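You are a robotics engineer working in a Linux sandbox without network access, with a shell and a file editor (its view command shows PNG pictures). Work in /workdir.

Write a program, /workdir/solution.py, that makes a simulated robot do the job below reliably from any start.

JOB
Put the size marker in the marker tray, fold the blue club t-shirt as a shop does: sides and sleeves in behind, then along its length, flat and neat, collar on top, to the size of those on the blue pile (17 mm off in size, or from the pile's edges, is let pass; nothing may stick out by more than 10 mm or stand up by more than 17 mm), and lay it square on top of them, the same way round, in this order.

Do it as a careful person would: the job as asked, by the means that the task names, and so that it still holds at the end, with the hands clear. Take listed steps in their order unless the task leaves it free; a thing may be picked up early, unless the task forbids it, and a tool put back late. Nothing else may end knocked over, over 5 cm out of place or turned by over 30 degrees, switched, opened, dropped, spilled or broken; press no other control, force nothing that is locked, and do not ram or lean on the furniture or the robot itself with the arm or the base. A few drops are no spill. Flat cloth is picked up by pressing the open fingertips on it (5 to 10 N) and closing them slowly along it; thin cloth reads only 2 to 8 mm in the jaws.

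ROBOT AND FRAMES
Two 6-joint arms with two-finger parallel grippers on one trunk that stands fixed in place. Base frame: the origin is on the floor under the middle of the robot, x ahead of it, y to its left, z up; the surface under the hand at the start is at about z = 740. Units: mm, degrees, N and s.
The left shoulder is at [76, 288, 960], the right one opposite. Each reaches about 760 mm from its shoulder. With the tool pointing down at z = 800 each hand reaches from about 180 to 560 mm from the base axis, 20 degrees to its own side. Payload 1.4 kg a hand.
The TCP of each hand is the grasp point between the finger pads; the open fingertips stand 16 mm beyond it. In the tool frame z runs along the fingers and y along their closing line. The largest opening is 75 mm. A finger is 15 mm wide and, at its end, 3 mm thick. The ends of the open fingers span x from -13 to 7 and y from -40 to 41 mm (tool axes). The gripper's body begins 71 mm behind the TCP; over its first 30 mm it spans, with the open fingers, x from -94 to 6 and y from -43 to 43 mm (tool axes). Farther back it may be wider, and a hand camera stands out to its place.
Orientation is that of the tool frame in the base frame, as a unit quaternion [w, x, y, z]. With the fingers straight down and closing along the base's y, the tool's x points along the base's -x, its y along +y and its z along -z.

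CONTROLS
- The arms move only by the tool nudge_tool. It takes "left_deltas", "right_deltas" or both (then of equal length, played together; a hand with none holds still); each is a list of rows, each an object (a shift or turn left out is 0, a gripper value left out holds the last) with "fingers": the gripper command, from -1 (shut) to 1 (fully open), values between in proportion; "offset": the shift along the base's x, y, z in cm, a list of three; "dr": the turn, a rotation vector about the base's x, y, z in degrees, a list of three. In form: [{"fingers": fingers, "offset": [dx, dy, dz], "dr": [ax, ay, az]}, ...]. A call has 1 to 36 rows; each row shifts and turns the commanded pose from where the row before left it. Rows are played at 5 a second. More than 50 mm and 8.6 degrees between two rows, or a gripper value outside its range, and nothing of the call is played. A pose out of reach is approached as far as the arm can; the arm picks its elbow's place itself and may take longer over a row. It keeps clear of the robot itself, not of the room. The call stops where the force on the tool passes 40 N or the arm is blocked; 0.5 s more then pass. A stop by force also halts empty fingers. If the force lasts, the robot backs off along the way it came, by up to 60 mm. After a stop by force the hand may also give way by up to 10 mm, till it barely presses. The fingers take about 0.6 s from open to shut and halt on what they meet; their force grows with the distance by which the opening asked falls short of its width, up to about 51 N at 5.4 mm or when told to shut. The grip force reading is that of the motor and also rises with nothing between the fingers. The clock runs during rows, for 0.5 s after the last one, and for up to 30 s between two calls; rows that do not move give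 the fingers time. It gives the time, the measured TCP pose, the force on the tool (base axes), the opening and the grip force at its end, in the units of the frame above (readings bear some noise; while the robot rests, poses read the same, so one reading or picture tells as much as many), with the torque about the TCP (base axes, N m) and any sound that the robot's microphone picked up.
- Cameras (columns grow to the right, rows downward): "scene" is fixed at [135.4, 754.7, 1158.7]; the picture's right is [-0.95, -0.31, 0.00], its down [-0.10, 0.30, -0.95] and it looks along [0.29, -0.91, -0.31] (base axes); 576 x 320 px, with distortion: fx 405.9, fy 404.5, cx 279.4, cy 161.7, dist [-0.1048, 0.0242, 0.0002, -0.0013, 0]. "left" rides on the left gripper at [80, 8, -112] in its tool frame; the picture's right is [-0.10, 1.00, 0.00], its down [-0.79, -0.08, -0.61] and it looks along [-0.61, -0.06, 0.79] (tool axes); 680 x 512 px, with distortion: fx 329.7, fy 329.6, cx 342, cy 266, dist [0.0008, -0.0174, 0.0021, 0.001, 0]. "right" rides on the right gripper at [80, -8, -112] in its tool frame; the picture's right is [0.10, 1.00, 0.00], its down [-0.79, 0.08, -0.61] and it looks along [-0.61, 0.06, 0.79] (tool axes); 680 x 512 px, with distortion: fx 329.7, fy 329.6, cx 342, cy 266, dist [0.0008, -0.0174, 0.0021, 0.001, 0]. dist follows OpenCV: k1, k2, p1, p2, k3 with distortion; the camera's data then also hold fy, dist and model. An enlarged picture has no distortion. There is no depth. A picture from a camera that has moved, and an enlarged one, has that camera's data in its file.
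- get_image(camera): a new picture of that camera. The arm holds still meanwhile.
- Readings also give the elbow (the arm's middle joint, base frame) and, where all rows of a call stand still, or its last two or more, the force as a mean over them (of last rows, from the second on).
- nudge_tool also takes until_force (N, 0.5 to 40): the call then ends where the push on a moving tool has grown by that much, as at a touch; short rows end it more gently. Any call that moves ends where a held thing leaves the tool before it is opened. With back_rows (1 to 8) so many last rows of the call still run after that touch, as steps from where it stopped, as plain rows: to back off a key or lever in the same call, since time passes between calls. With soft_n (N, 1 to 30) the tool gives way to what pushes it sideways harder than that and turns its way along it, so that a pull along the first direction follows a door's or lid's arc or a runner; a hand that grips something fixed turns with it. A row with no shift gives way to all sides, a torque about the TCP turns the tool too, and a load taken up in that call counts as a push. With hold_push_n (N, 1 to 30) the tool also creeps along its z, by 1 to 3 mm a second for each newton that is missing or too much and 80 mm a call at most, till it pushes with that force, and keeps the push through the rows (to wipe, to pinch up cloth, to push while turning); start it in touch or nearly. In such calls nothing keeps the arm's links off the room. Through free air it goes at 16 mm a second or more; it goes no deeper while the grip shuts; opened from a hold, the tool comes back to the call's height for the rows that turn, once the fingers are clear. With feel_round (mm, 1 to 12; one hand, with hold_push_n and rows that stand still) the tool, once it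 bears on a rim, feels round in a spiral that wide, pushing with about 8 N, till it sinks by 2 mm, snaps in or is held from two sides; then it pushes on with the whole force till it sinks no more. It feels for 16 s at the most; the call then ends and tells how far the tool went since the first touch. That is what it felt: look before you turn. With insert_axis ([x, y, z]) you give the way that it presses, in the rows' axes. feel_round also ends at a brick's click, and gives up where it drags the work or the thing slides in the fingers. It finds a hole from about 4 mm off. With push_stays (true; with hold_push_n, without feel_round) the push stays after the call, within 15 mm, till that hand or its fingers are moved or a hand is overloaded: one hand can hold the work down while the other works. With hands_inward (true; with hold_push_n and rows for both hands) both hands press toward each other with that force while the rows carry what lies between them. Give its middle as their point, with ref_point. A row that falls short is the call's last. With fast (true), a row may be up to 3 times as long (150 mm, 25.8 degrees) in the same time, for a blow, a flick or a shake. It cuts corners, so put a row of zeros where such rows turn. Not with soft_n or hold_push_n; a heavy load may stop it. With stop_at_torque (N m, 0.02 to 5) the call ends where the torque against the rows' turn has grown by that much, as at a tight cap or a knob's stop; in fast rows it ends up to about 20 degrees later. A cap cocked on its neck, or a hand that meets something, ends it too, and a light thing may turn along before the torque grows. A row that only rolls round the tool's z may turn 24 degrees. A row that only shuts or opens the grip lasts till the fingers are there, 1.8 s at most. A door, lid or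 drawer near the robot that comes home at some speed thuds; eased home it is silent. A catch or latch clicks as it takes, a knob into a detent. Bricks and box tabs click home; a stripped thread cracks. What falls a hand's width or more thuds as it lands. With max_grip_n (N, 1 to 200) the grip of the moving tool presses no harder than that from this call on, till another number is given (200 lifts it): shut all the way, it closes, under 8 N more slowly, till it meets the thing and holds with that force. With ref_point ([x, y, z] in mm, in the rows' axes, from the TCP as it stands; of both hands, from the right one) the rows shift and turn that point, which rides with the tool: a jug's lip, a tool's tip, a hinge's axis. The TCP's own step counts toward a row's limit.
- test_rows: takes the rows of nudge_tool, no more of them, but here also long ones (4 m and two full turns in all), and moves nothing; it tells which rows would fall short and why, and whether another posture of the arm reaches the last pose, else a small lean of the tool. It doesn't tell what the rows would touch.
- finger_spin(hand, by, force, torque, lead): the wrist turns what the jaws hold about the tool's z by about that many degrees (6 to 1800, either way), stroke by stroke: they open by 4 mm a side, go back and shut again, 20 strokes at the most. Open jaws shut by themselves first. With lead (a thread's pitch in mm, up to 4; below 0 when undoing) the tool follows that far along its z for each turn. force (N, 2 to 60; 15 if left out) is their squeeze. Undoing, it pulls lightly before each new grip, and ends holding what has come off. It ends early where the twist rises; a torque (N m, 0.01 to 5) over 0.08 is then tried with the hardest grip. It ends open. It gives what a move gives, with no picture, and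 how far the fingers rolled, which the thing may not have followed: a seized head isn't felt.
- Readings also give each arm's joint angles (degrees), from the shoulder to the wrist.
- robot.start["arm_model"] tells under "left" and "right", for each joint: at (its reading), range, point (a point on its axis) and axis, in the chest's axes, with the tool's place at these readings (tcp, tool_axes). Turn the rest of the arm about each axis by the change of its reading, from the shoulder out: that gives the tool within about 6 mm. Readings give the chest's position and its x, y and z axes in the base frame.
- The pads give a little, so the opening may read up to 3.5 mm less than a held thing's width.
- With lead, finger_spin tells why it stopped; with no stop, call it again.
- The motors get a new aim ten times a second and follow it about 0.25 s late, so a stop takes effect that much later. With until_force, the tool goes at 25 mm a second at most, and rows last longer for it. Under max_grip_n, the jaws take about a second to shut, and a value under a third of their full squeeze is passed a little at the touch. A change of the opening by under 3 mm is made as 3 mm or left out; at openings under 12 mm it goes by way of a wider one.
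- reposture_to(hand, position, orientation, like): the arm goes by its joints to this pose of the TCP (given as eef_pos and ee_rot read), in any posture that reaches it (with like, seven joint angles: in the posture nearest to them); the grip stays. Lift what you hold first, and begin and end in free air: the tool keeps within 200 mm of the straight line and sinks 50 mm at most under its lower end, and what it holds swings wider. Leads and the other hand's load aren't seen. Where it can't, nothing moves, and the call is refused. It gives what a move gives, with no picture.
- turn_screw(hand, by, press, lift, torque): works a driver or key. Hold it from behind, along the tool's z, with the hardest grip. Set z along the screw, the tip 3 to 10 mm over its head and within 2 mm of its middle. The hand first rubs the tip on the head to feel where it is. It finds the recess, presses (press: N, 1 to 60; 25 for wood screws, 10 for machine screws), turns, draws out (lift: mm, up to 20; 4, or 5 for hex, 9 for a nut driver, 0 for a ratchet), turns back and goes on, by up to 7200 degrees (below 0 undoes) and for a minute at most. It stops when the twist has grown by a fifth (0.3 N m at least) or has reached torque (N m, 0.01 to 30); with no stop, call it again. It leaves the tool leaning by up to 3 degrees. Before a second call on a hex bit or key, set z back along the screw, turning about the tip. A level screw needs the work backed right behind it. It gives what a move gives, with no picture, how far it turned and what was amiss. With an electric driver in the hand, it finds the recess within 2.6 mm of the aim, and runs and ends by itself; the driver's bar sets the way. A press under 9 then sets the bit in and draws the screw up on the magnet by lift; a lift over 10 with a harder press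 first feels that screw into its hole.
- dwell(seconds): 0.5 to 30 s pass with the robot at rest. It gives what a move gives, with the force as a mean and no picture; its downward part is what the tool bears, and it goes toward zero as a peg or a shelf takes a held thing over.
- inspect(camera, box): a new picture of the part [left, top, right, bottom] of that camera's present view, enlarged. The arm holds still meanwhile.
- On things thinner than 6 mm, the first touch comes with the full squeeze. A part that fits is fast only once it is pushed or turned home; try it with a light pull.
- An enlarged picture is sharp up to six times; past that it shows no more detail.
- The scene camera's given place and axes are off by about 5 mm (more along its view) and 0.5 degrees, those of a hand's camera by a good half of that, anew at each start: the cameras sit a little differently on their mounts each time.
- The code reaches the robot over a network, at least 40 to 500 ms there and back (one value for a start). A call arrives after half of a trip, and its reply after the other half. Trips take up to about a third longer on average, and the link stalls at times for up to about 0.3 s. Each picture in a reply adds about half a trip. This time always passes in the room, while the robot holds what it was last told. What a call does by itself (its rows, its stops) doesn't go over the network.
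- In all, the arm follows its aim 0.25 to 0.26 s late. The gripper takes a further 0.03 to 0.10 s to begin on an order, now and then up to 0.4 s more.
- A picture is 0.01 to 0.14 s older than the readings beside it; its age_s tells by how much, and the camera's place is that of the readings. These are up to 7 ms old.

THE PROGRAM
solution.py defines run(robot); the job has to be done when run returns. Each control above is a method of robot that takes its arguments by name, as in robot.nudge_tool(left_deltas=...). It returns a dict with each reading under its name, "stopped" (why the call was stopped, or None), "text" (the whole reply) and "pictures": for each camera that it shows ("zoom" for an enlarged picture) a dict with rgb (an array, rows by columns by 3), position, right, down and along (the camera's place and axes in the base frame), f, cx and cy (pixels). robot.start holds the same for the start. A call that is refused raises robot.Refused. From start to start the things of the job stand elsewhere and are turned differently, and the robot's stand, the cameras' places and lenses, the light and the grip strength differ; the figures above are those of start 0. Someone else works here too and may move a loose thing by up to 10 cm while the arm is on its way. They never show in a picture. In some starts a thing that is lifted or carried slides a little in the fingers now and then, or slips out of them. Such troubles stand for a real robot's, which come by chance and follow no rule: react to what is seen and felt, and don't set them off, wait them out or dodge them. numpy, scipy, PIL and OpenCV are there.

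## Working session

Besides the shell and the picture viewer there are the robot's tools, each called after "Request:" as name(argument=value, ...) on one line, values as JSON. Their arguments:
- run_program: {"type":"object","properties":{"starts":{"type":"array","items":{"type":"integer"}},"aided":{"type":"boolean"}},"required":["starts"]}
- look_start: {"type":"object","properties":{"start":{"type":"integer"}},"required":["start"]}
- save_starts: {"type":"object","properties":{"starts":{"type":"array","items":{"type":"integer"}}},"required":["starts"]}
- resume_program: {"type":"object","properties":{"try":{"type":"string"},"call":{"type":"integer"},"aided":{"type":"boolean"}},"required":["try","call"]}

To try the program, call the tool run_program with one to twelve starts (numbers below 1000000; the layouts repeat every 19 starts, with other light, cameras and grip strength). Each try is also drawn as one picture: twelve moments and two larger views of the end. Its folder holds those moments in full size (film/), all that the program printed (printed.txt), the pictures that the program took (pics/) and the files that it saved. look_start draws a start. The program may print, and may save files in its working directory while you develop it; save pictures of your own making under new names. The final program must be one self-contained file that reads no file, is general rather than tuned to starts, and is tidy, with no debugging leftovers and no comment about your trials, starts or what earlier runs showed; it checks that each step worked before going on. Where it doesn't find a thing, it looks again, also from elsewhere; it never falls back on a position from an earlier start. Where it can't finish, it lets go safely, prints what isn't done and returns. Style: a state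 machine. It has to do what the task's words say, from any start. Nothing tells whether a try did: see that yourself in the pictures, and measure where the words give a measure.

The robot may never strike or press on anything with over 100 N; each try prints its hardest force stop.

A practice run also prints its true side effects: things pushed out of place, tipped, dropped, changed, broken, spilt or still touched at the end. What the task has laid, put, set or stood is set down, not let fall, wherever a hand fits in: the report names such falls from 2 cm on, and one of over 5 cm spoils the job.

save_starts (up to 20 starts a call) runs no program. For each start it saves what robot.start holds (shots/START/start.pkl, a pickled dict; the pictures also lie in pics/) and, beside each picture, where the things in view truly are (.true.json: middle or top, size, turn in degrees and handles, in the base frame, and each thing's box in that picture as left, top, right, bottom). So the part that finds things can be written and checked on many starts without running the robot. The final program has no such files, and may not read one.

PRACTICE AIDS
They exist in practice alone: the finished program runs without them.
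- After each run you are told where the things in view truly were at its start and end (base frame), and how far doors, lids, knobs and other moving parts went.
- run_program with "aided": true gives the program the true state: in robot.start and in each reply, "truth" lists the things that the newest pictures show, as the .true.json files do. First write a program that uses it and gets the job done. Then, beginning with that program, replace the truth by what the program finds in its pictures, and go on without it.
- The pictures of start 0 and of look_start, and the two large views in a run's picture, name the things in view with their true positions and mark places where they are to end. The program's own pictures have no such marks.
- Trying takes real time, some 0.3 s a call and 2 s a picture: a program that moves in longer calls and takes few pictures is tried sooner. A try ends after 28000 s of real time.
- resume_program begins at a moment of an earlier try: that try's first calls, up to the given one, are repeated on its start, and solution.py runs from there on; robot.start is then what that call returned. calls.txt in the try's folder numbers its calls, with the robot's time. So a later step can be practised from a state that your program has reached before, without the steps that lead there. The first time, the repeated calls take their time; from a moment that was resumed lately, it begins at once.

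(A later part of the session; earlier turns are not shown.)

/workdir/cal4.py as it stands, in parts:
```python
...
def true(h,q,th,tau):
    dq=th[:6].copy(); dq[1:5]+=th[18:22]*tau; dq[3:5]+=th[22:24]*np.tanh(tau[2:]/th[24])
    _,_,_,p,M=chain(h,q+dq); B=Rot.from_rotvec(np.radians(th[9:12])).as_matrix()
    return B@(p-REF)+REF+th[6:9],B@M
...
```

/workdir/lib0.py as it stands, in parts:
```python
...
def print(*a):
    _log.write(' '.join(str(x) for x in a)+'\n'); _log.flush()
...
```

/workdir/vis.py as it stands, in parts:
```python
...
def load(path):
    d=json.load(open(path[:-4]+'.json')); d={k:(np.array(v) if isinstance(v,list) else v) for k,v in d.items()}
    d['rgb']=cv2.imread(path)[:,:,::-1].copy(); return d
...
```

```bash
cd /workdir && cat part2.py devkit.py ops2.py e11.py mk.sh
```

```text
# ---------------------------------------------------------------- surveying

# Looks at the flat shirt for the left hand, mirrored for the right one:
# mm short of its middle, mm aside, height, degrees of spin, least lean and sideways tilt.
SURVEY = [(100, 60, 1000, 0, 6, 25), (0, 75, 880, 80, 0, 0), (150, -60, 875, 20, 16, 25), (100, 0, 875, -60, 0, 25),
          (150, 75, 875, -60, 16, -25), (0, 0, 930, 0, 0, -25)]


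def survey_pose(arm, middle, short, aside, height, spin, lean, tilt):
    mirror, way = np.sign(arm.base[1]), bearing(middle - arm.base)
    radius = np.clip(np.linalg.norm((middle - arm.base)[:2]) - short, 330, 440)
    tip = arm.base * [1, 1, 0] + radius * toward(way) + mirror * aside * toward(way + 90) + height * UP
    return Pose(tip, turn(mirror * tilt * toward(way)) @ arm.reaching(tip, way + mirror * spin, lean, spare=14).axes)


def rest_pose(arm):
    tip = arm.base * [1, 1, 0] + [270, 0, 1000]
    return arm.reaching(tip, 0)


def sight(view, shirt):
    """The camera fixed on the flat shirt's outline, or None."""
    fix = fix_camera(view, shirt)
    if fix is None or fix.share < 0.7:
        other = fix_camera(view, match_shirt([view])[0])
        if other is not None and (fix is None or other.share > fix.share):
            fix = other
    return fix if fix is not None and fix.share > 0.55 else None


def survey(rig):
    pictures = rig.state["pictures"]
    views = [rig.hand_view(hand, pictures[hand]) for hand in HANDS]
    shirt, score = match_shirt(views + [View(pictures["scene"])])
    sightings = [(view, fix) for view in views if (fix := sight(view, shirt))]
    if sightings:
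        shirt, _ = rig.calibrate(sightings, shirt)
    for hand, other in (HANDS, HANDS[::-1]):
        rig.move({other: rest_pose(rig.arms[other])}, openings={other: 75})
        for look in SURVEY:
            rig.move({hand: survey_pose(rig.arms[hand], shirt.at(0, 0), *look)}, openings={hand: 75})
            view = rig.look(hand)
            views.append(view)
            if fix := sight(view, shirt):
                sightings.append((view, fix))
                shirt, misfit = rig.calibrate(sightings, shirt)
            log("survey", hand, fix and round(fix.share, 2), np.array(shirt))
    log("misfit", misfit)
    for view in views:
        view.centre, view.axes = rig.camera(view, rig.arms[view.hand].errors)
    return shirt, views


def watch_pose(arm, target, facing=0.0, height=1020.0):
    """A pose from which the hand camera has the target in the free part of its picture."""
    best = (-np.inf, None)
    for lean in sorted(range(-32, 50, 4), key=abs):
        axes = tool_axes(facing, lean, facing)
        camera_height = height + (axes @ ([80, 0, -112] - TIP))[2] - target[2]
        camera = target - camera_height * np.tan(np.radians(19 + lean)) * toward(facing) + camera_height * UP
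        pose = Pose(camera - axes @ ([80, 0, -112] - TIP), axes)
        spare = arm.solve(pose)[1]
        if spare > 10:
            return pose
        best = max(best, (spare, pose), key=lambda item: item[0])
    return best[1]


def fit_shirt(edges, shirt, doubt=(100, 100, 30), fold_doubt=(10, 40)):
    """Moves the shirt and its folds onto the edges seen; also gives each edge point's distance from the result."""
    points, normals = edges
    frame, folds = shirt.frame, np.array(shirt.folds, float).reshape(-1, 2)
    prior = 12 / np.r_[doubt, np.tile(fold_doubt, len(folds))]
    moved = np.zeros(len(prior))
    for reach in (30, 20, 14, 10, 7, 5, 4, 3, 3):
        model, outward, owners = visible_edges(folds)
        local = frame.local(points)
        tree = cKDTree(np.c_[model, 20 * outward])
        distance, nearest = tree.query(np.c_[local, 20 * normals @ turn(frame.yaw * UP)[:2, :2]])
        normal, offset = outward[nearest], local - model[nearest]
        weight = (distance < 4 * reach + 10) / (1 + (offset ** 2).sum(1) / reach ** 2)
        slopes = np.c_[normal, np.radians(local[:, 0] * normal[:, 1] - local[:, 1] * normal[:, 0])]
        for index in range(len(folds)):
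            slopes = np.c_[slopes, (owners[nearest] == index)[:, None] * np.c_[slopes[:, 2], np.ones(len(local))]]
        step = np.linalg.lstsq(np.vstack([slopes * weight[:, None], np.diag(prior)]),
                               np.r_[(offset * normal).sum(1) * weight, -prior * moved], rcond=None)[0]
        moved += step
        frame, folds = frame.moved(*step[:3]), folds + step[3:].reshape(-1, 2)
    return Shirt(frame, folds), np.linalg.norm(offset, axis=1)

# ---------------------------------------------------------------- dev only
import time, pickle, os
np.set_printoptions(precision=1, suppress=True, linewidth=200)
_log = open('log.txt', 'a')
def log(*a):
    _log.write(' '.join(str(x) for x in a) + '\n'); _log.flush()
def truth(r, name):
    return ([o for o in r.get('truth') or [] if o['name'] == name] + [None])[0]
def shirt_truth(sh):
    c=np.array(sh['own_corners'])[:,:2]; v=(c[0]-c[1])+(c[3]-c[2]); return Frame(*c.mean(0),bearing(v)-90).moved(226-173.5)
class Spy:
    def __init__(s, r): s.r = r; s.start = r.start; s.Refused = r.Refused; s.n = 0; s.m = ''; s.tag = ''; s.rig=None; s.seen={}
    def __getattr__(s, k):
        def f(**kw):
            t = time.time(); r = getattr(s.r, k)(**kw); s.n += 1
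            for o in r.get('truth') or []: s.seen[o['name']]=o
            if 'left_eef_pos' in r:
                msg = f"{s.n} [{s.tag}] t={r['time_s']} rt={time.time()-t:.0f} {(r['stopped'] or '')[:70]}"
                old=s.rig.state; s.rig.state=r
                for h in HANDS:
                    if h + '_deltas' in kw: msg += f" | {h[0]} {s.rig.pose(h).tip} F{np.round(r[h+'_ft_force']).astype(int)} w{r[h+'_gripper_width']} g{r[h+'_grip_force']}"
                s.rig.state=old
                log(msg)
                for l in r['text'].split('\n'):
                    if not (l.startswith(('left_', 'right_', 'chest', 'time_s', 'stopped in')) or 'allow a turn' in l or 'stops so far' in l): log('     !', l[:170])
            o = truth(r, 'blue club t-shirt')
            if o:
                m = '   truth ' + ' '.join(f"{k}={np.array(v).astype(int).tolist() if k!='lies_open' else v}" for k, v in o.items() if k not in ('name', 'corners', 'box'))
                if m != s.m: log(m)
                s.m = m
            return r
        return f
def begin(robot):
    spy = Spy(robot); rig = Rig(spy); spy.rig = rig
    if 'left_eef_pos' not in robot.start: rig.state = spy.dwell(seconds=0.5)
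    return rig
def key(rig):
    p = rig.robot.r.get_image(camera='scene')['pictures']['scene']
    return '/workdir/tmp/state_%d_%d_%d.pkl' % tuple(int(round(x * 10)) for x in p['position'])
def calibrated(rig):
    k = rig.key = key(rig)
    if os.path.exists(k):
        d = pickle.load(open(k, 'rb')); shirt = Frame(*d['shirt']).moved(226)
        for h in HANDS: rig.arms[h].errors = d[h]
    else:
        shirt, views = survey(rig)
        pickle.dump(dict(shirt=tuple(shirt.moved(-226)), **{h: rig.arms[h].errors for h in HANDS}), open(k, 'wb'))
    for h in HANDS: log(h, rig.arms[h].errors)
    o = truth(rig.robot.start, 'blue club t-shirt')
    log('shirt', np.array(shirt), o and np.array(shirt) - shirt_truth(o))
    return shirt
def check(rig, ways, n=5):
    at = {h: rig.pose(h) for h in HANDS}; m = [999] * 4
    ways = {h: w if isinstance(w, list) else [w] for h, w in ways.items()}
    for goals in zip(*ways.values()):
        goals = {**at, **dict(zip(ways, goals))}
        for t in np.arange(1, n + 1) / n:
            P = {h: blend(at[h], goals[h], t) for h in HANDS}; B = {h: rig.arms[h].balls(P[h]) for h in HANDS}
            m = np.minimum(m, [rig.arms[h].solve(P[h])[1] for h in HANDS] + [gap_between(*B.values()), min(gap_to_stand(b) for b in B.values())])
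        at = goals
    return m
def go(rig, tag, ways, **kw):
    rig.robot.tag = tag; m = check(rig, ways)
    if (m < [2, 2, 25, 15]).any(): log('   tight', tag, m)
    return rig.move(ways, **kw)
def plan_view(views, frame=Frame(0, 0, 0), xr=(150, 850), yr=(-500, 500), z=746, s=1.0):
    G = grid_on(frame, np.arange(xr[1], xr[0], -s), np.arange(yr[1], yr[0], -s), z); out = np.zeros(G.shape, np.float32); W = np.zeros(G.shape[:2], np.float32) + 1e-9
    for v in views:
        d = v.centre - G; w = (d[..., 2] / np.linalg.norm(d, axis=2)) ** 12 * v.sample(cv2.erode(v.clear, np.ones((3, 3)), borderValue=0).astype(np.float32), G)
        out += v.sample(v.rgb, G) * w[..., None]; W += w
    im = (255 * (out / W[..., None] / 255) ** .7).astype(np.uint8)
    for x in range(-1000, 1000, 100):
        if xr[0] < x <= xr[1]: r = int((xr[1] - x) / s); im[r, ::4] = 255; cv2.putText(im, str(x), (2, r - 2), 0, 0.4, (255, 0, 0), 1)
        if yr[0] < x <= yr[1]: c = int((yr[1] - x) / s); im[::4, c] = 255; cv2.putText(im, str(x), (c + 2, 12), 0, 0.4, (255, 0, 0), 1)
    return im
def overview(rig, middle, name=None, apart=125, facing=22):
    ways = {h: watch_pose(rig.arms[h], np.array([middle[0], middle[1] + m * (apart-55), 745.]), -m * facing) for h, m in zip(HANDS, (1, -1))}
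    go(rig, 'look', ways, openings={h: 75 for h in HANDS})
    views = [rig.look(h) for h in HANDS]
    if name: cv2.imwrite(name + '.png', plan_view(views, xr=(150, 750), yr=(int(middle[1]) - 350, int(middle[1]) + 350))[..., ::-1])
    return views
HEMS=[(273,130),(199,141),(180,131),(254,152),(284,60),(198,173),(248,86),(246,115),(208,-145),(270,134),(236,49),(261,35),(295,79),(220,49),(302,13),(279,53),(246,162),(242,65),(240,80)]
TRAYS=[(555,-275),(555,-275),(505,-275),(555,-325),(605,-375),(505,-275),(505,-275),(555,-325),(505,-525),(555,-325),(555,-325),(555,-325),(555,-325),(505,-325),(605,-375),(555,-325),(555,-275),(555,-325),(555,-325)]
def layout(shirt):
    shirt=shirt.moved(-226)
    return int(np.argmin([np.hypot(shirt.x-x,shirt.y-y) for x,y in HEMS]))
def lifted(pose, dz): return Pose(pose.tip + dz * UP, pose.axes)
def on_table(pose): return lifted(pose, 6 * abs(pose.axes[2, 0]))
def zoom(rig, p, half=60):
    v = rig.sv = getattr(rig, 'sv', None) or rig.look('scene'); u = v.project(np.array([p]))[0]
    x, y = np.clip(u[0], half, 576 - half), np.clip(u[1], half * .56, 320 - half * .56)
    rig.robot.inspect(camera='scene', box=[int(x - half), int(y - half * .55), int(x + half), int(y + half * .55)])
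def each(f): return {h: f(h, m) for h, m in zip(HANDS, (1, -1))}
def run_ways(rig, tag, ws, **kw): return go(rig, tag, {h: [w[h] for w in ws] for h in ws[0]}, **kw)
def descend(rig, poses, widths, last=3):
    run_ways(rig, 'above', [{h: lifted(p, z) for h, p in poses.items()} for z in (70, 24)], openings=widths)
    go(rig, 'near', {h: lifted(p, last) for h, p in poses.items()}, step=12)
    log('    aim', *[(poses[h].tip, rig.pose(h).tip - poses[h].tip) for h in poses])
STILL = {'offset': [0, 0, 0]}
def pinch(rig, widths, push=7, n=4, wait=6, axis=False):
    rows = {h: [STILL] * wait + [{'fingers': finger_command(w)} for w in np.linspace(widths[h], 0, n + 1)[1:]] for h in widths}
    rig.robot.tag = f'pinch {widths} push{push} n{n} wait{wait}'
    rig.play(rows, hold_push_n=push, **({'insert_axis': [0, 0, -1]} if axis else {}))
def variant():
    for k in range(100):
        try: os.close(os.open('/workdir/tmp/claim_%d' % k, os.O_CREAT | os.O_EXCL)); log('VARIANT', k); return k
        except FileExistsError: pass
def both_edges(views, z): return tuple(np.vstack(x) for x in zip(*[edges_on(v, z) for v in views]))
def find(rig, guess, z, name=None):
    views = overview(rig, guess.frame.at(0, 0), name); fits = []
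    E = both_edges(views, z); g, _ = fit_shirt(E, guess, fold_doubt=(3, 10))
    for v in views:
        sh, d = fit_shirt(edges_on(v, z), g); fits.append(sh); log('   ', v.hand, np.array(sh.frame), sh.folds.ravel(), round((d < 4).sum() / max((d < 25).sum(), 1), 2), (d < 4).sum())
    sh = Shirt(Frame(*np.mean([f.frame for f in fits], 0)), np.mean([f.folds for f in fits], 0)); log('found', name, np.array(sh.frame), sh.folds.ravel(), 'off', np.array(sh.frame) - guess.frame)
    return sh
def aim(rig, shirt, poses, widths, z=743, hover=70):
    go(rig, 'hover', {h: lifted(p, hover) for h, p in poses.items()}, openings=widths); out = {}
    for h, p in poses.items():
        pts, nor = edges_on(rig.look(h), z); near = np.linalg.norm(pts - p.tip[:2], axis=1) < 130
        sh, d = fit_shirt((pts[near], nor[near]), shirt, doubt=(10, 10, .3), fold_doubt=(.01, .01))
        fix = np.r_[sh.frame.world(shirt.frame.local(p.tip)) - p.tip[:2], 0]; log('    hover', h, fix, near.sum(), (d < 3).sum())
        out[h] = Pose(p.tip + fix * (np.linalg.norm(fix) < 20), p.axes)
    go(rig, 'above', {h: lifted(p, 24) for h, p in out.items()})
    go(rig, 'near', {h: lifted(p, 3) for h, p in out.items()}, step=12)
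    log('    aim', *[(out[h].tip, rig.pose(h).tip - out[h].tip) for h in out])
    return out
def grab(rig, shirt, P, w, z=743, push=7):
    W = {h: w for h in P}
    for k in range(3):
        aim(rig, shirt, P, W, z); pinch(rig, W, push, 3, 6)
        if min(rig.opening(h) for h in P) > 1: return True
        log('MISSED'); rig.play({h: [{'fingers': finger_command(w)}] for h in P})
    raise Trouble('missed')
def slide2(rig, c0, c1, spots, width, facing, push=4, step=12, stretch=0, z0=743):
    def at(t, z):
        F = Frame(*(np.array(c0) + t * (np.array(c1) - c0))); u = np.subtract(spots['left'], spots['right']); u = u / np.linalg.norm(u) * stretch * t / 2
        out = {}
        for h, m in zip(HANDS, (1, -1)):
            p = F.at(*(spots[h] + m * u), z); f = F.yaw + facing[h]; b = bearing(p - rig.arms[h].base)
            out[h] = rig.arms[h].reaching(p, f, heading=f if abs(wrapped(f - b)) < 90 else f + 180, spare=10)
        return out
    descend(rig, at(0, z0), {h: width for h in spots}, last=1)
    rig.robot.tag = 'slide'; ws = [at(t, z0) for t in np.linspace(0, 1, 7)[1:]]; ways = {h: [w[h] for w in ws] for h in spots}; log('   check', check(rig, ways))
    rows = rig.rows_along(ways, step)
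    rig.play({h: [STILL] * 6 + rows[h] + [STILL] for h in rows}, hold_push_n=push)
    log('   slid', *[rig.pose(h).tip - ws[-1][h].tip for h in HANDS])
    go(rig, 'up', {h: lifted(rig.pose(h), 40) for h in spots}, step=20)
def line_poses(rig, F, span, z):
    out = {}
    for h, m in zip(HANDS, (1, -1)):
        f = F.yaw - 180 if h == 'left' else F.yaw; p = F.at(m * span / 2, 0, z)
        for lean in range(0, 60, 3):
            P = Pose(p, tool_axes(f, lean, F.yaw - 90))
            if rig.arms[h].solve(P)[1] > 6: break
        out[h] = P
    return out
def under(rig, shirt, side, W, w=36, h=185, drag=0, pull=8, SL=186, SH=-214, step=18, skew=0):
    F = shirt.frame.moved((SL + SH) / 2, side * W, skew); span = SL - SH
    grab(rig, shirt, line_poses(rig, F, span, 743), w)
    l, r = rig.pose('left').tip, rig.pose('right').tip; F = Frame(*((l + r) / 2)[:2], bearing(l - r)); span = np.linalg.norm(l - r)
    def at(d, z, p=pull): return line_poses(rig, F.moved(0, -side * d), span + p, 743 + z)
    run_ways(rig, 'lift', [at(10, 25), at(70, 85), at(h - 5, h)], step=step + 4)
    run_ways(rig, 'lay', [at(h - 35, h - 20), at(70 - drag * .5, 85), at(20 - drag * .8, 30, pull / 2), at(8 - drag, 10, 0)], step=step)
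    rig.robot.tag = 'open'; rig.play(each(lambda h, m: [{'fingers': finger_command(22)}] * 2))
    run_ways(rig, 'off', [at(-3 - drag, 30, 0), at(-8 - drag, 80, 0)], step=15)
    return Shirt(shirt.frame.moved(0, side * (drag + 10)), list(shirt.folds) + [(side * 90 + skew, W)])
def halve(rig, shirt, w=40, inset=16, S0=0, h=245, pull=6, kind='R', push=7, drag=0):
    (a1, w1), (a2, w2) = shirt.folds[:2]; F = shirt.frame.moved(S0, (w1 - w2) / 2, (a1 + a2) / 2); half = (w1 + w2) / 2 - inset
    def at(d, z, p=pull, t=0):
        if kind == 'E': return each(lambda h, m: rig.arms[h].reaching(F.at(d, m * (half + p / 2), 745 + z), F.yaw, heading=F.yaw))
        return each(lambda h, m: on_table(Pose(F.at(d, m * (half + p / 2), 745 + z), turn(t * toward(F.yaw - 90)) @ tool_axes(F.yaw - m * 90, 30 if m > 0 else 16, F.yaw - m * 90))))
    grab(rig, shirt, at(0, 0, 0), w, 748, push); rig.look('left'); rig.look('right')
    run_ways(rig, 'lift', [at(0, 30), at(20, 120, t=10), at(45, h, t=24)], step=20); rig.look('scene'); rig.look('left'); rig.look('right')
    run_ways(rig, 'lay', [at(15, h - 30, t=20), at(-90, 105, t=8), at(-150 - drag, 35), at(-170 - drag, 12, 0)], step=16); rig.look('scene')
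    rig.robot.tag = 'open'; rig.play(each(lambda h, m: [{'fingers': finger_command(26)}] * 2))
    run_ways(rig, 'off', [at(-178 - drag, 40, 0), at(-180 - drag, 90, 0)], step=15)
    return Shirt(shirt.frame.moved(-175 - drag), list(shirt.folds) + [(180, -S0)])
def carry(rig, shirt, pile, w=44, deep=18, h=240, push=7, tilt=12):
    (a1, w1), (a2, w2), (a3, w3) = shirt.folds; A = rig.arms['right']
    F = shirt.frame.moved(-w3, (w1 - w2) / 2, (a1 + a2) / 2)
    go(rig, 'park', {'left': rest_pose(rig.arms['left'])})
    m = max((90, -90), key=lambda f: min(A.solve(Pose(pile.at(-100, 0, 815), tool_axes(pile.yaw + f, tilt, pile.yaw)))[1], A.solve(Pose(F.at(deep, 0), tool_axes(F.yaw + f)))[1]))
    grab(rig, shirt, {'right': Pose(F.at(deep, 0, 748), tool_axes(F.yaw + m))}, w, 750, push); rig.look('right')
    def at(G, d, z, t): return {'right': Pose(G.at(d, 0, z), tool_axes(G.yaw + m, t, G.yaw))}
    run_ways(rig, 'lift', [at(F, deep + 10, 780, 0), at(F, 110, 880, 10), at(F.moved(0, -50), 125, 802 + h, 32)], step=20); rig.look('scene')
    run_ways(rig, 'over', [at(pile, 118, 802 + h, 28)], step=18); rig.look('scene'); rig.look('right')
    run_ways(rig, 'lay', [at(pile, 95, 802 + h - 30, 24), at(pile, -20, 905, tilt), at(pile, -85, 840, tilt), at(pile, -114 + 12, 818, tilt)], step=16); rig.look('scene'); rig.look('right')
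    rig.robot.tag = 'open'; rig.play({'right': [{'fingers': finger_command(30)}] * 2})
    run_ways(rig, 'off', [at(pile, -112, 845, tilt), at(pile, -112, 900, 0)], step=15)
def marker_to_tray(rig, marker, tray):
    A = rig.arms['right']; go(rig, 'park', {'left': rest_pose(rig.arms['left'])})
    f = max((90, -90), key=lambda f: A.solve(Pose(marker.at(0, 0, 807), tool_axes(marker.yaw + f, 20, marker.yaw + f)))[1])
    P = Pose(marker.at(0, 0, 808), tool_axes(marker.yaw + f, 20, marker.yaw + f)); descend(rig, {'right': P}, {'right': 62}, last=0)
    rig.play({'right': [{'fingers': -1}]}, max_grip_n=20); Q = Pose(tray.at(0, 0, 751), tool_axes(0, 20, 0))
    go(rig, 'carry', {'right': [lifted(P, 50), lifted(Q, 110), lifted(Q, 25)]}); go(rig, 'set', {'right': Q}, step=12)
    rig.play({'right': [{'fingers': finger_command(58)}]}, max_grip_n=200); go(rig, 'up', {'right': lifted(Q, 90)})
def pile_view(rig, pile, name):
    go(rig, 'look', {'right': watch_pose(rig.arms['right'], pile.at(0, 0, 810), 0, 1040)}, openings={'right': 75}); v = rig.look('right')
    cv2.imwrite(name + '.png', plan_view([v], pile, (-180, 180), (-180, 180), 812, .6)[..., ::-1]); zoom(rig, pile.at(0, 0, 800), 60)
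def run(robot):
    V=variant(); rig=begin(robot); S=calibrated(rig); L=layout(S); edge=TRAYS[L][0]-380; left_edge=TRAYS[L][1]+775; A=rig.arms
    T=shirt_truth(truth(robot.start,'blue club t-shirt'))
    def mine(o): return Frame(*S.world(T.local(o['centre'])),o['yaw']+90+S.yaw-T.yaw)
    go(rig,'rest',{h:rest_pose(A[h]) for h in HANDS})
    things=robot.start['truth']; pile=mine(max([o for o in things if o['name']=='folded club t-shirt'],key=lambda o:o['centre'][2]))
    marker_to_tray(rig,mine(truth(robot.start,'size marker')),mine(truth(robot.start,'marker tray')))
    pile_view(rig,pile,'p0'); go(rig,'rest',{h:rest_pose(A[h]) for h in HANDS})
    goal=Frame(edge+275,min(max(pile.y+95+290,80),left_edge-270),88)
    slide2(rig,S,goal,{'left':np.array((150,100)),'right':np.array((-170,-110))},40,{'left':-40,'right':-20},4,12,8)
    sh=find(rig,Shirt(goal._replace(yaw=83),[]),743,'v1')
    sh=under(rig,sh,1,85,drag=sh.frame.at(0,85)[0]-max(295,edge+70))
    sh=find(rig,sh,745,'v2')
    sh=under(rig,sh,-1,189-9-sh.folds[0][1],h=157,skew=sh.folds[0][0]-90)
    sh=find(rig,sh,747,'v3')
    goal=Frame(max(450,edge+240),55,15)
    slide2(rig,sh.frame,goal,{'left':np.array((130,-30)),'right':np.array((-130,30))},40,{'left':-40,'right':-20},4,12,5,746)
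    sh=find(rig,Shirt(goal._replace(yaw=16),sh.folds),747,'v4')
    sh=halve(rig,sh,**[dict(),dict(w=56,inset=24),dict(w=30,inset=12),dict(kind='E',inset=10,w=34),dict(inset=34,push=10)][V%5])
    sh=find(rig,sh,752,'v5')
    carry(rig,sh,pile,**[dict(),dict(w=70,deep=30),dict(w=36,deep=24)][V%3])
    pile_view(rig,pile,'v6')
#!/bin/bash
rm -f tmp/claim_*; cat core.py part2.py devkit.py "$@" > solution.py
```

```bash
cd /workdir && sed -n 180,206p core.py && cat crop.py sheet.py fake.py && ls runs/013_start17 runs/013_start17/pics | head -120
```

```text
    def reaching(self, tip, facing, least=0.0, heading=None, spare=6.0):
        """The most upright pose with the fingertips at `tip` that the arm can take."""
        heading = bearing(tip - self.base) if heading is None else heading
        poses = (Pose(np.array(tip, float), tool_axes(facing, lean, heading)) for lean in np.arange(least, 91, 2.0))
        best = (-np.inf, None)
        for pose in poses:
            margin = self.solve(pose)[1]
            if margin >= spare:
                return pose
            best = max(best, (margin, pose), key=lambda item: item[0])
        return best[1]


def gap_between(first, second):
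    distances = np.linalg.norm(first[:, None, :3] - second[None, :, :3], axis=2)
    return (distances - first[:, None, 3] - second[None, :, 3]).min()


def gap_to_stand(balls):
    """Clearance from the shelf that carries the arms."""
    outside = np.maximum(np.c_[balls[7:, 0] - 170, np.abs(balls[7:, 1]) - 440, balls[7:, 2] - 850], 0)
    return (np.linalg.norm(outside, axis=1) - balls[7:, 3]).min()


# ---------------------------------------------------------------- pictures

class View:
import sys,glob,cv2,numpy as np
# crop.py out run cols width name...
out,run,cols,w=sys.argv[1],sys.argv[2],int(sys.argv[3]),int(sys.argv[4]); ims=[]
for name in sys.argv[5:]:
  for d in sorted(glob.glob(f'runs/{run}_*'),key=lambda d:int(d.split('start')[1])):
    im=cv2.imread(f'{d}/{name}.png')
    if im is None: continue
    if im.shape[1]==700:
        m=cv2.erode(((im[...,0].astype(int)-im[...,2])>25).astype(np.uint8),np.ones((5,5))); n,l,st,c=cv2.connectedComponentsWithStats(m)
        k=1+np.argmax(st[1:,4]*(np.abs(c[1:,0]-350)<200)) if n>1 else 0; R=int(__import__('os').environ.get('R',270))
        im=cv2.getRectSubPix(im,(2*R,2*R),(float(st[k,0]+st[k,2]/2),float(st[k,1]+st[k,3]/2)))
    im=cv2.resize(im,(w,int(w*im.shape[0]/im.shape[1])),interpolation=cv2.INTER_AREA); cv2.putText(im,d.split('start')[1]+' '+name,(4,w//12),0,w/500,(0,0,255),2); ims.append(im)
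H=max(i.shape[0] for i in ims); ims=[np.pad(i,((0,H-i.shape[0]),(0,0),(0,0))) for i in ims]; ims+=[ims[0]*0]*(-len(ims)%cols)
cv2.imwrite(out,np.vstack([np.hstack(ims[i:i+cols]) for i in range(0,len(ims),cols)]))
import sys,cv2,glob,numpy as np,os
# usage: sheet.py out cols w files...
out,cols,w=sys.argv[1],int(sys.argv[2]),int(sys.argv[3]); fs=sys.argv[4:]
ims=[]
for f in fs:
    im=cv2.imread(f); im=cv2.resize(im,(w,int(im.shape[0]*w/im.shape[1])),interpolation=cv2.INTER_AREA)
    im=(255*(im/255.)**(1 if "/v" in f else 0.75)).astype(np.uint8)
    cv2.putText(im,(f.split("/")[1][-7:]+" " if f.startswith("runs") else "")+os.path.basename(f)[:-4],(5,16),0,0.5,(0,255,0),1); ims.append(im)
rows=[]
for k in range(0,len(ims),cols):
    r=ims[k:k+cols]; h=max(i.shape[0] for i in r); R=np.zeros((h,w*cols,3),np.uint8)
    for j,i in enumerate(r): R[:i.shape[0],j*w:(j+1)*w]=i
    rows.append(R)
cv2.imwrite(out,np.vstack(rows))
# dry run of solution.py against a kinematic stand-in (no cloth): catches typos and tight poses
import sys, os, pickle, json, numpy as np
from scipy.spatial.transform import Rotation
class Fake:
    class Refused(Exception): pass
    def __init__(s, i):
        s.start = pickle.load(open(f'/workdir/shots/{i}/start.pkl', 'rb')); s.st = {k: v for k, v in s.start.items() if k != 'pictures'}; s.st['text'] = ''; s.st['stopped'] = None
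        s.start['truth'] = [o for c in ['scene', 'left', 'right'] for o in json.load(open(f'/workdir/shots/{i}/pics/000_{c}.true.json'))['things']]; s.st.pop('truth', None)
    def nudge_tool(s, **kw):
        for h in ('left', 'right'):
            for r in kw.get(h + '_deltas', []):
                assert np.linalg.norm(r.get('offset', [0])) <= 5 and np.linalg.norm(r.get('dr', [0])) <= 8.6
                s.st[h + '_eef_pos'] = np.add(s.st[h + '_eef_pos'], 10 * np.array(r.get('offset', [0, 0, 0])))
                w, x, y, z = s.st[h + '_ee_rot']; q = (Rotation.from_rotvec(np.radians(r.get('dr', [0, 0, 0]))) * Rotation.from_quat([x, y, z, w])).as_quat(); s.st[h + '_ee_rot'] = [q[3], *q[:3]]
                if 'fingers' in r: s.st[h + '_gripper_width'] = max(3, (r['fingers'] + 1) * 37.5)
        return dict(s.st)
    def dwell(s, **kw): return dict(s.st)
    def get_image(s, camera): return {'pictures': {camera: s.start['pictures'][camera]}}
    def inspect(s, **kw): return {}
os.makedirs('/workdir/tmp/dry', exist_ok=True); os.chdir('/workdir/tmp/dry'); open('log.txt', 'w')
G = {}; exec(open('/workdir/solution.py').read(), G); G['variant'] = lambda: int(sys.argv[2]) if len(sys.argv) > 2 else 0
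G['calibrated'] = lambda rig: G['shirt_truth'](G['truth'](rig.robot.start, 'blue club t-shirt'))
G['fit_shirt'] = lambda e, sh, **k: (G['Shirt'](sh.frame, np.array(sh.folds, float).reshape(-1, 2)), np.zeros(5))
for i in map(int, sys.argv[1].split(',')): G['log']('=== layout', i); G['run'](Fake(i))
runs/013_start17:
calls.txt
film
film.png
log.txt
p0.png
pics
printed.txt
solution.py
v1.png
v2.png
v3.png
v4.png
v5.png
v6.png

runs/013_start17/pics:
000_left.json
000_left.png
000_right.json
000_right.png
000_scene.json
000_scene.png
001_scene.json
001_scene.png
015_right.json
015_right.png
016_scene.json
016_scene.png
017_zoom.json
017_zoom.png
026_left.json
026_left.png
027_right.json
027_right.png
030_left.json
030_left.png
031_right.json
031_right.png
043_left.json
043_left.png
044_right.json
044_right.png
046_left.json
046_left.png
047_right.json
047_right.png
060_left.json
060_left.png
062_right.json
062_right.png
069_left.json
069_left.png
070_right.json
070_right.png
073_left.json
073_left.png
074_right.json
074_right.png
079_left.json
079_left.png
080_right.json
080_right.png
082_scene.json
082_scene.png
083_left.json
083_left.png
084_right.json
084_right.png
086_scene.json
086_scene.png
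090_left.json
090_left.png
091_right.json
091_right.png
095_right.json
095_right.png
100_right.json
100_right.png
102_scene.json
102_scene.png
104_scene.json
104_scene.png
105_right.json
105_right.png
107_scene.json
107_scene.png
108_right.json
108_right.png
113_right.json
113_right.png
114_zoom.json
114_zoom.png
```

```bash
cd /workdir && P=runs/013_start17/pics && python3 sheet.py tmp/s.png 3 600 $P/079_left.png $P/080_right.png $P/082_scene.png $P/083_left.png $P/084_right.png $P/086_scene.png $P/090_left.png $P/091_right.png
```

```text
(no output)
```

View /workdir/tmp/s.png

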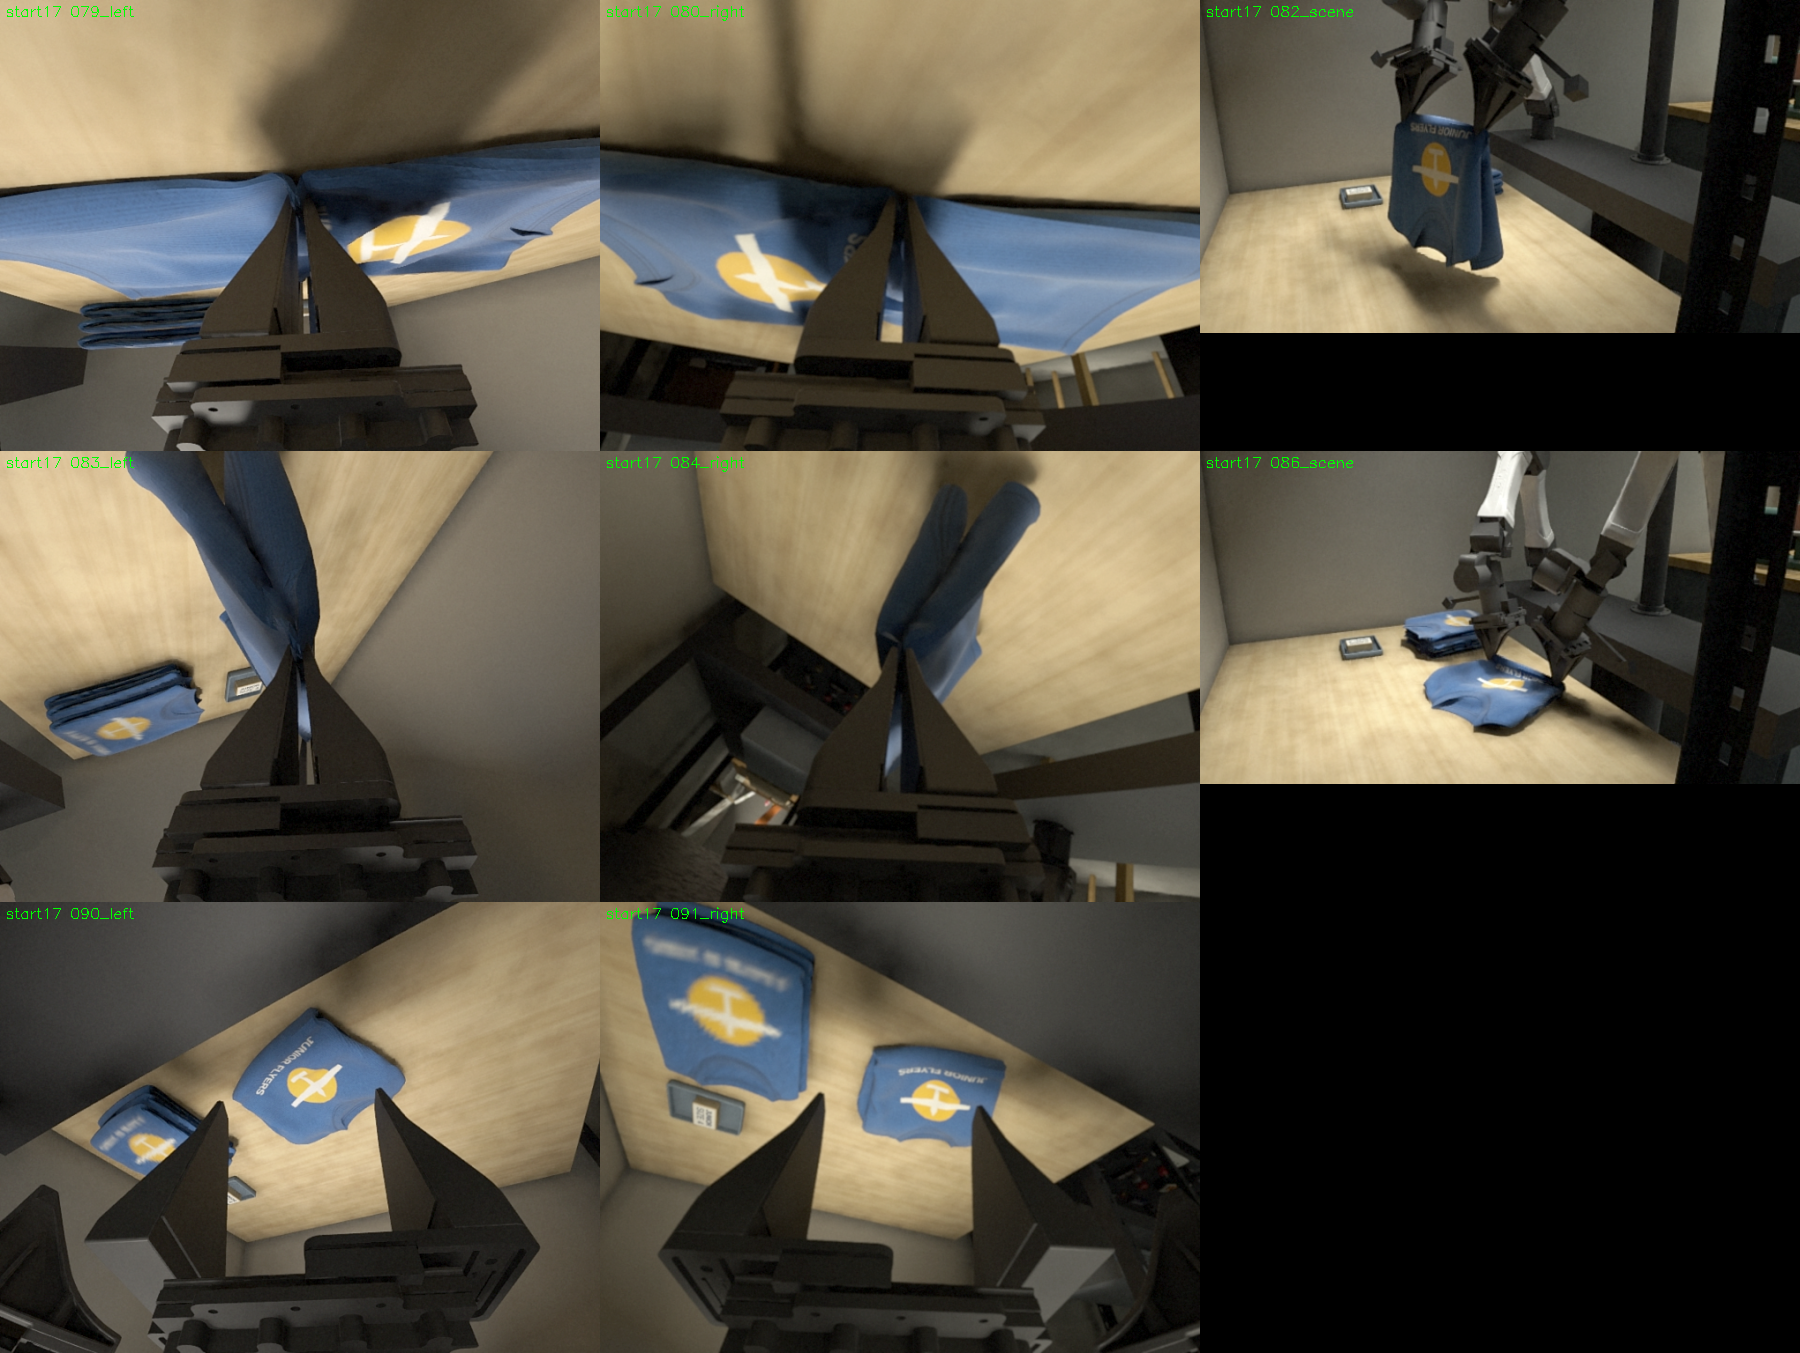

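```bash
cd /workdir && python3 -c "
import json
d=json.load(open('shots/0/pics/000_scene.true.json'))
for k,v in d.items():
    if k!='things': print(k,v)
for o in d['things']:
    print({k:v for k,v in o.items() if k!='box'})
"; grep -n "truth" runs/013_start3/log.txt | cut -c1-330 | tail -22; cat runs/013_start3/printed.txt | head
```

```text
time_s 0.0
{'name': 'size marker', 'centre': [284.0, -279.0, 812.0], 'size': [60.0, 38.0, 20.0], 'yaw': -88.0, 'tilt': 0, 'foot_top_z': [802.0, 822.0]}
{'name': 'tray', 'top': [555.0, -275.0, 744.0], 'size': [112.0, 82.0], 'yaw': -90.0}
{'name': 'blue club t-shirt', 'centre': [505.0, 131.0, 742.0], 'corners': [[621.0, -121.0, 743.0], [619.0, 384.0, 743.0], [273.0, 297.0, 742.0], [274.0, -36.0, 742.0]], 'top_z': 748.0, 'own_corners': [[273.0, 297.0, 742.0], [274.0, -36.0, 742.0], [621.0, -121.0, 743.0], [619.0, 384.0, 743.0]], 'lies_open': 1.0, 'neck': [708.0, 132.0, 742.0]}
{'name': 'folded club t-shirt', 'centre': [330.0, -278.0, 792.0], 'size': [189.0, 229.0, 21.0], 'yaw': -88.0, 'tilt': 0, 'foot_top_z': [782.0, 802.0]}
{'name': 'folded club t-shirt', 'centre': [337.0, -271.0, 771.0], 'size': [189.0, 229.0, 21.0], 'yaw': -87.0, 'tilt': 0, 'foot_top_z': [758.0, 783.0]}
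{'name': 'folded club t-shirt', 'centre': [331.0, -279.0, 750.0], 'size': [189.0, 229.0, 21.0], 'yaw': -90.0, 'tilt': 0, 'foot_top_z': [738.0, 762.0]}
{'name': 'marker tray', 'centre': [555.0, -275.0, 748.0], 'size': [120.0, 90.0, 16.0], 'yaw': -90.0, 'tilt': 0, 'foot_top_z': [740.0, 756.0]}
83:   truth centre=[447, 60, 747] top_z=767 own_corners=[[225, 12, 742], [256, -72, 742], [544, 135, 745], [572, 36, 741]] lies_open=0.54 neck=[634, 122, 742]
94:   truth centre=[447, 59, 747] top_z=767 own_corners=[[225, 12, 742], [256, -72, 742], [544, 135, 745], [572, 36, 741]] lies_open=0.54 neck=[634, 122, 742]
97:   truth centre=[451, 58, 747] top_z=769 own_corners=[[247, 23, 742], [272, -60, 742], [534, 130, 745], [564, 33, 741]] lies_open=0.48 neck=[623, 118, 742]
100:   truth centre=[494, 89, 896] top_z=998 own_corners=[[452, 152, 763], [503, 44, 762], [508, 95, 864], [493, 99, 826]] lies_open=0.14 neck=[530, 99, 812]
101:   truth centre=[490, 88, 895] top_z=998 own_corners=[[444, 153, 763], [492, 41, 762], [501, 93, 863], [485, 100, 825]] lies_open=0.14 neck=[523, 97, 810]
102:   truth centre=[486, 88, 895] top_z=998 own_corners=[[439, 155, 764], [477, 39, 762], [497, 93, 862], [482, 102, 824]] lies_open=0.13 neck=[509, 95, 809]
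103:   truth centre=[488, 89, 895] top_z=998 own_corners=[[445, 156, 763], [483, 40, 762], [500, 94, 862], [487, 103, 824]] lies_open=0.13 neck=[516, 97, 809]
106:   truth centre=[347, 42, 754] top_z=789 own_corners=[[405, 152, 751], [454, 12, 755], [384, 45, 745], [394, 87, 745]] lies_open=0.29 neck=[450, 67, 742]
107:   truth centre=[348, 42, 754] top_z=789 own_corners=[[405, 152, 751], [455, 12, 755], [384, 45, 745], [394, 87, 745]] lies_open=0.29 neck=[450, 68, 742]
109:   truth centre=[349, 43, 754] top_z=788 own_corners=[[405, 152, 751], [457, 13, 752], [384, 45, 745], [394, 87, 745]] lies_open=0.3 neck=[452, 69, 742]
112:   truth centre=[349, 42, 755] top_z=789 own_corners=[[405, 152, 751], [457, 12, 752], [384, 45, 745], [394, 87, 745]] lies_open=0.3 neck=[452, 69, 742]
122:   truth centre=[349, 43, 754] top_z=789 own_corners=[[405, 152, 751], [457, 12, 752], [384, 45, 745], [394, 87, 745]] lies_open=0.3 neck=[452, 69, 742]
125:   truth centre=[344, 41, 754] top_z=789 own_corners=[[403, 153, 751], [452, 12, 755], [378, 44, 745], [389, 84, 745]] lies_open=0.28 neck=[448, 67, 742]
127:   truth centre=[383, 8, 956] top_z=1057 own_corners=[[372, 27, 837], [414, -11, 845], [423, 19, 940], [411, 29, 910]] lies_open=0.12 neck=[452, 28, 874]
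128:   truth centre=[383, 8, 958] top_z=1058 own_corners=[[373, 26, 839], [416, -11, 846], [423, 20, 941], [412, 29, 911]] lies_open=0.12 neck=[454, 28, 876]
130:   truth centre=[459, -263, 972] top_z=1073 own_corners=[[462, -245, 853], [479, -298, 862], [502, -271, 956], [496, -258, 926]] lies_open=0.13 neck=[534, -278, 893]
131:   truth centre=[459, -262, 972] top_z=1073 own_corners=[[463, -243, 853], [480, -297, 862], [503, -270, 957], [497, -257, 926]] lies_open=0.12 neck=[536, -277, 894]
132:   truth centre=[457, -260, 972] top_z=1073 own_corners=[[460, -240, 853], [473, -287, 860], [501, -269, 955], [494, -255, 925]] lies_open=0.11 neck=[529, -274, 890]
134:   truth centre=[303, -260, 824] top_z=880 own_corners=[[410, -239, 812], [395, -301, 819], [327, -268, 852], [356, -254, 845]] lies_open=0.22 neck=[395, -276, 864]
135:   truth centre=[303, -260, 824] top_z=880 own_corners=[[410, -239, 812], [395, -301, 819], [328, -268, 852], [356, -254, 845]] lies_open=0.22 neck=[395, -277, 864]
137:   truth centre=[305, -259, 824] top_z=869 own_corners=[[410, -238, 812], [397, -304, 815], [334, -270, 852], [361, -252, 842]] lies_open=0.23 neck=[402, -281, 856]
139:   truth centre=[305, -259, 824] top_z=867 own_corners=[[410, -238, 812], [397, -305, 814], [335, -270, 852], [362, -252, 841]] lies_open=0.23 neck=[404, -282, 854]
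```

```bash
cd /workdir && R=190 python3 crop.py tmp/s.png 013 5 380 v5 v6
```

```text
[ WARN:0@0.011] global loadsave.cpp:275 findDecoder imread_('runs/013_start0/v5.png'): can't open/read file: check file path/integrity
[ WARN:0@0.128] global loadsave.cpp:275 findDecoder imread_('runs/013_start0/v6.png'): can't open/read file: check file path/integrity
```

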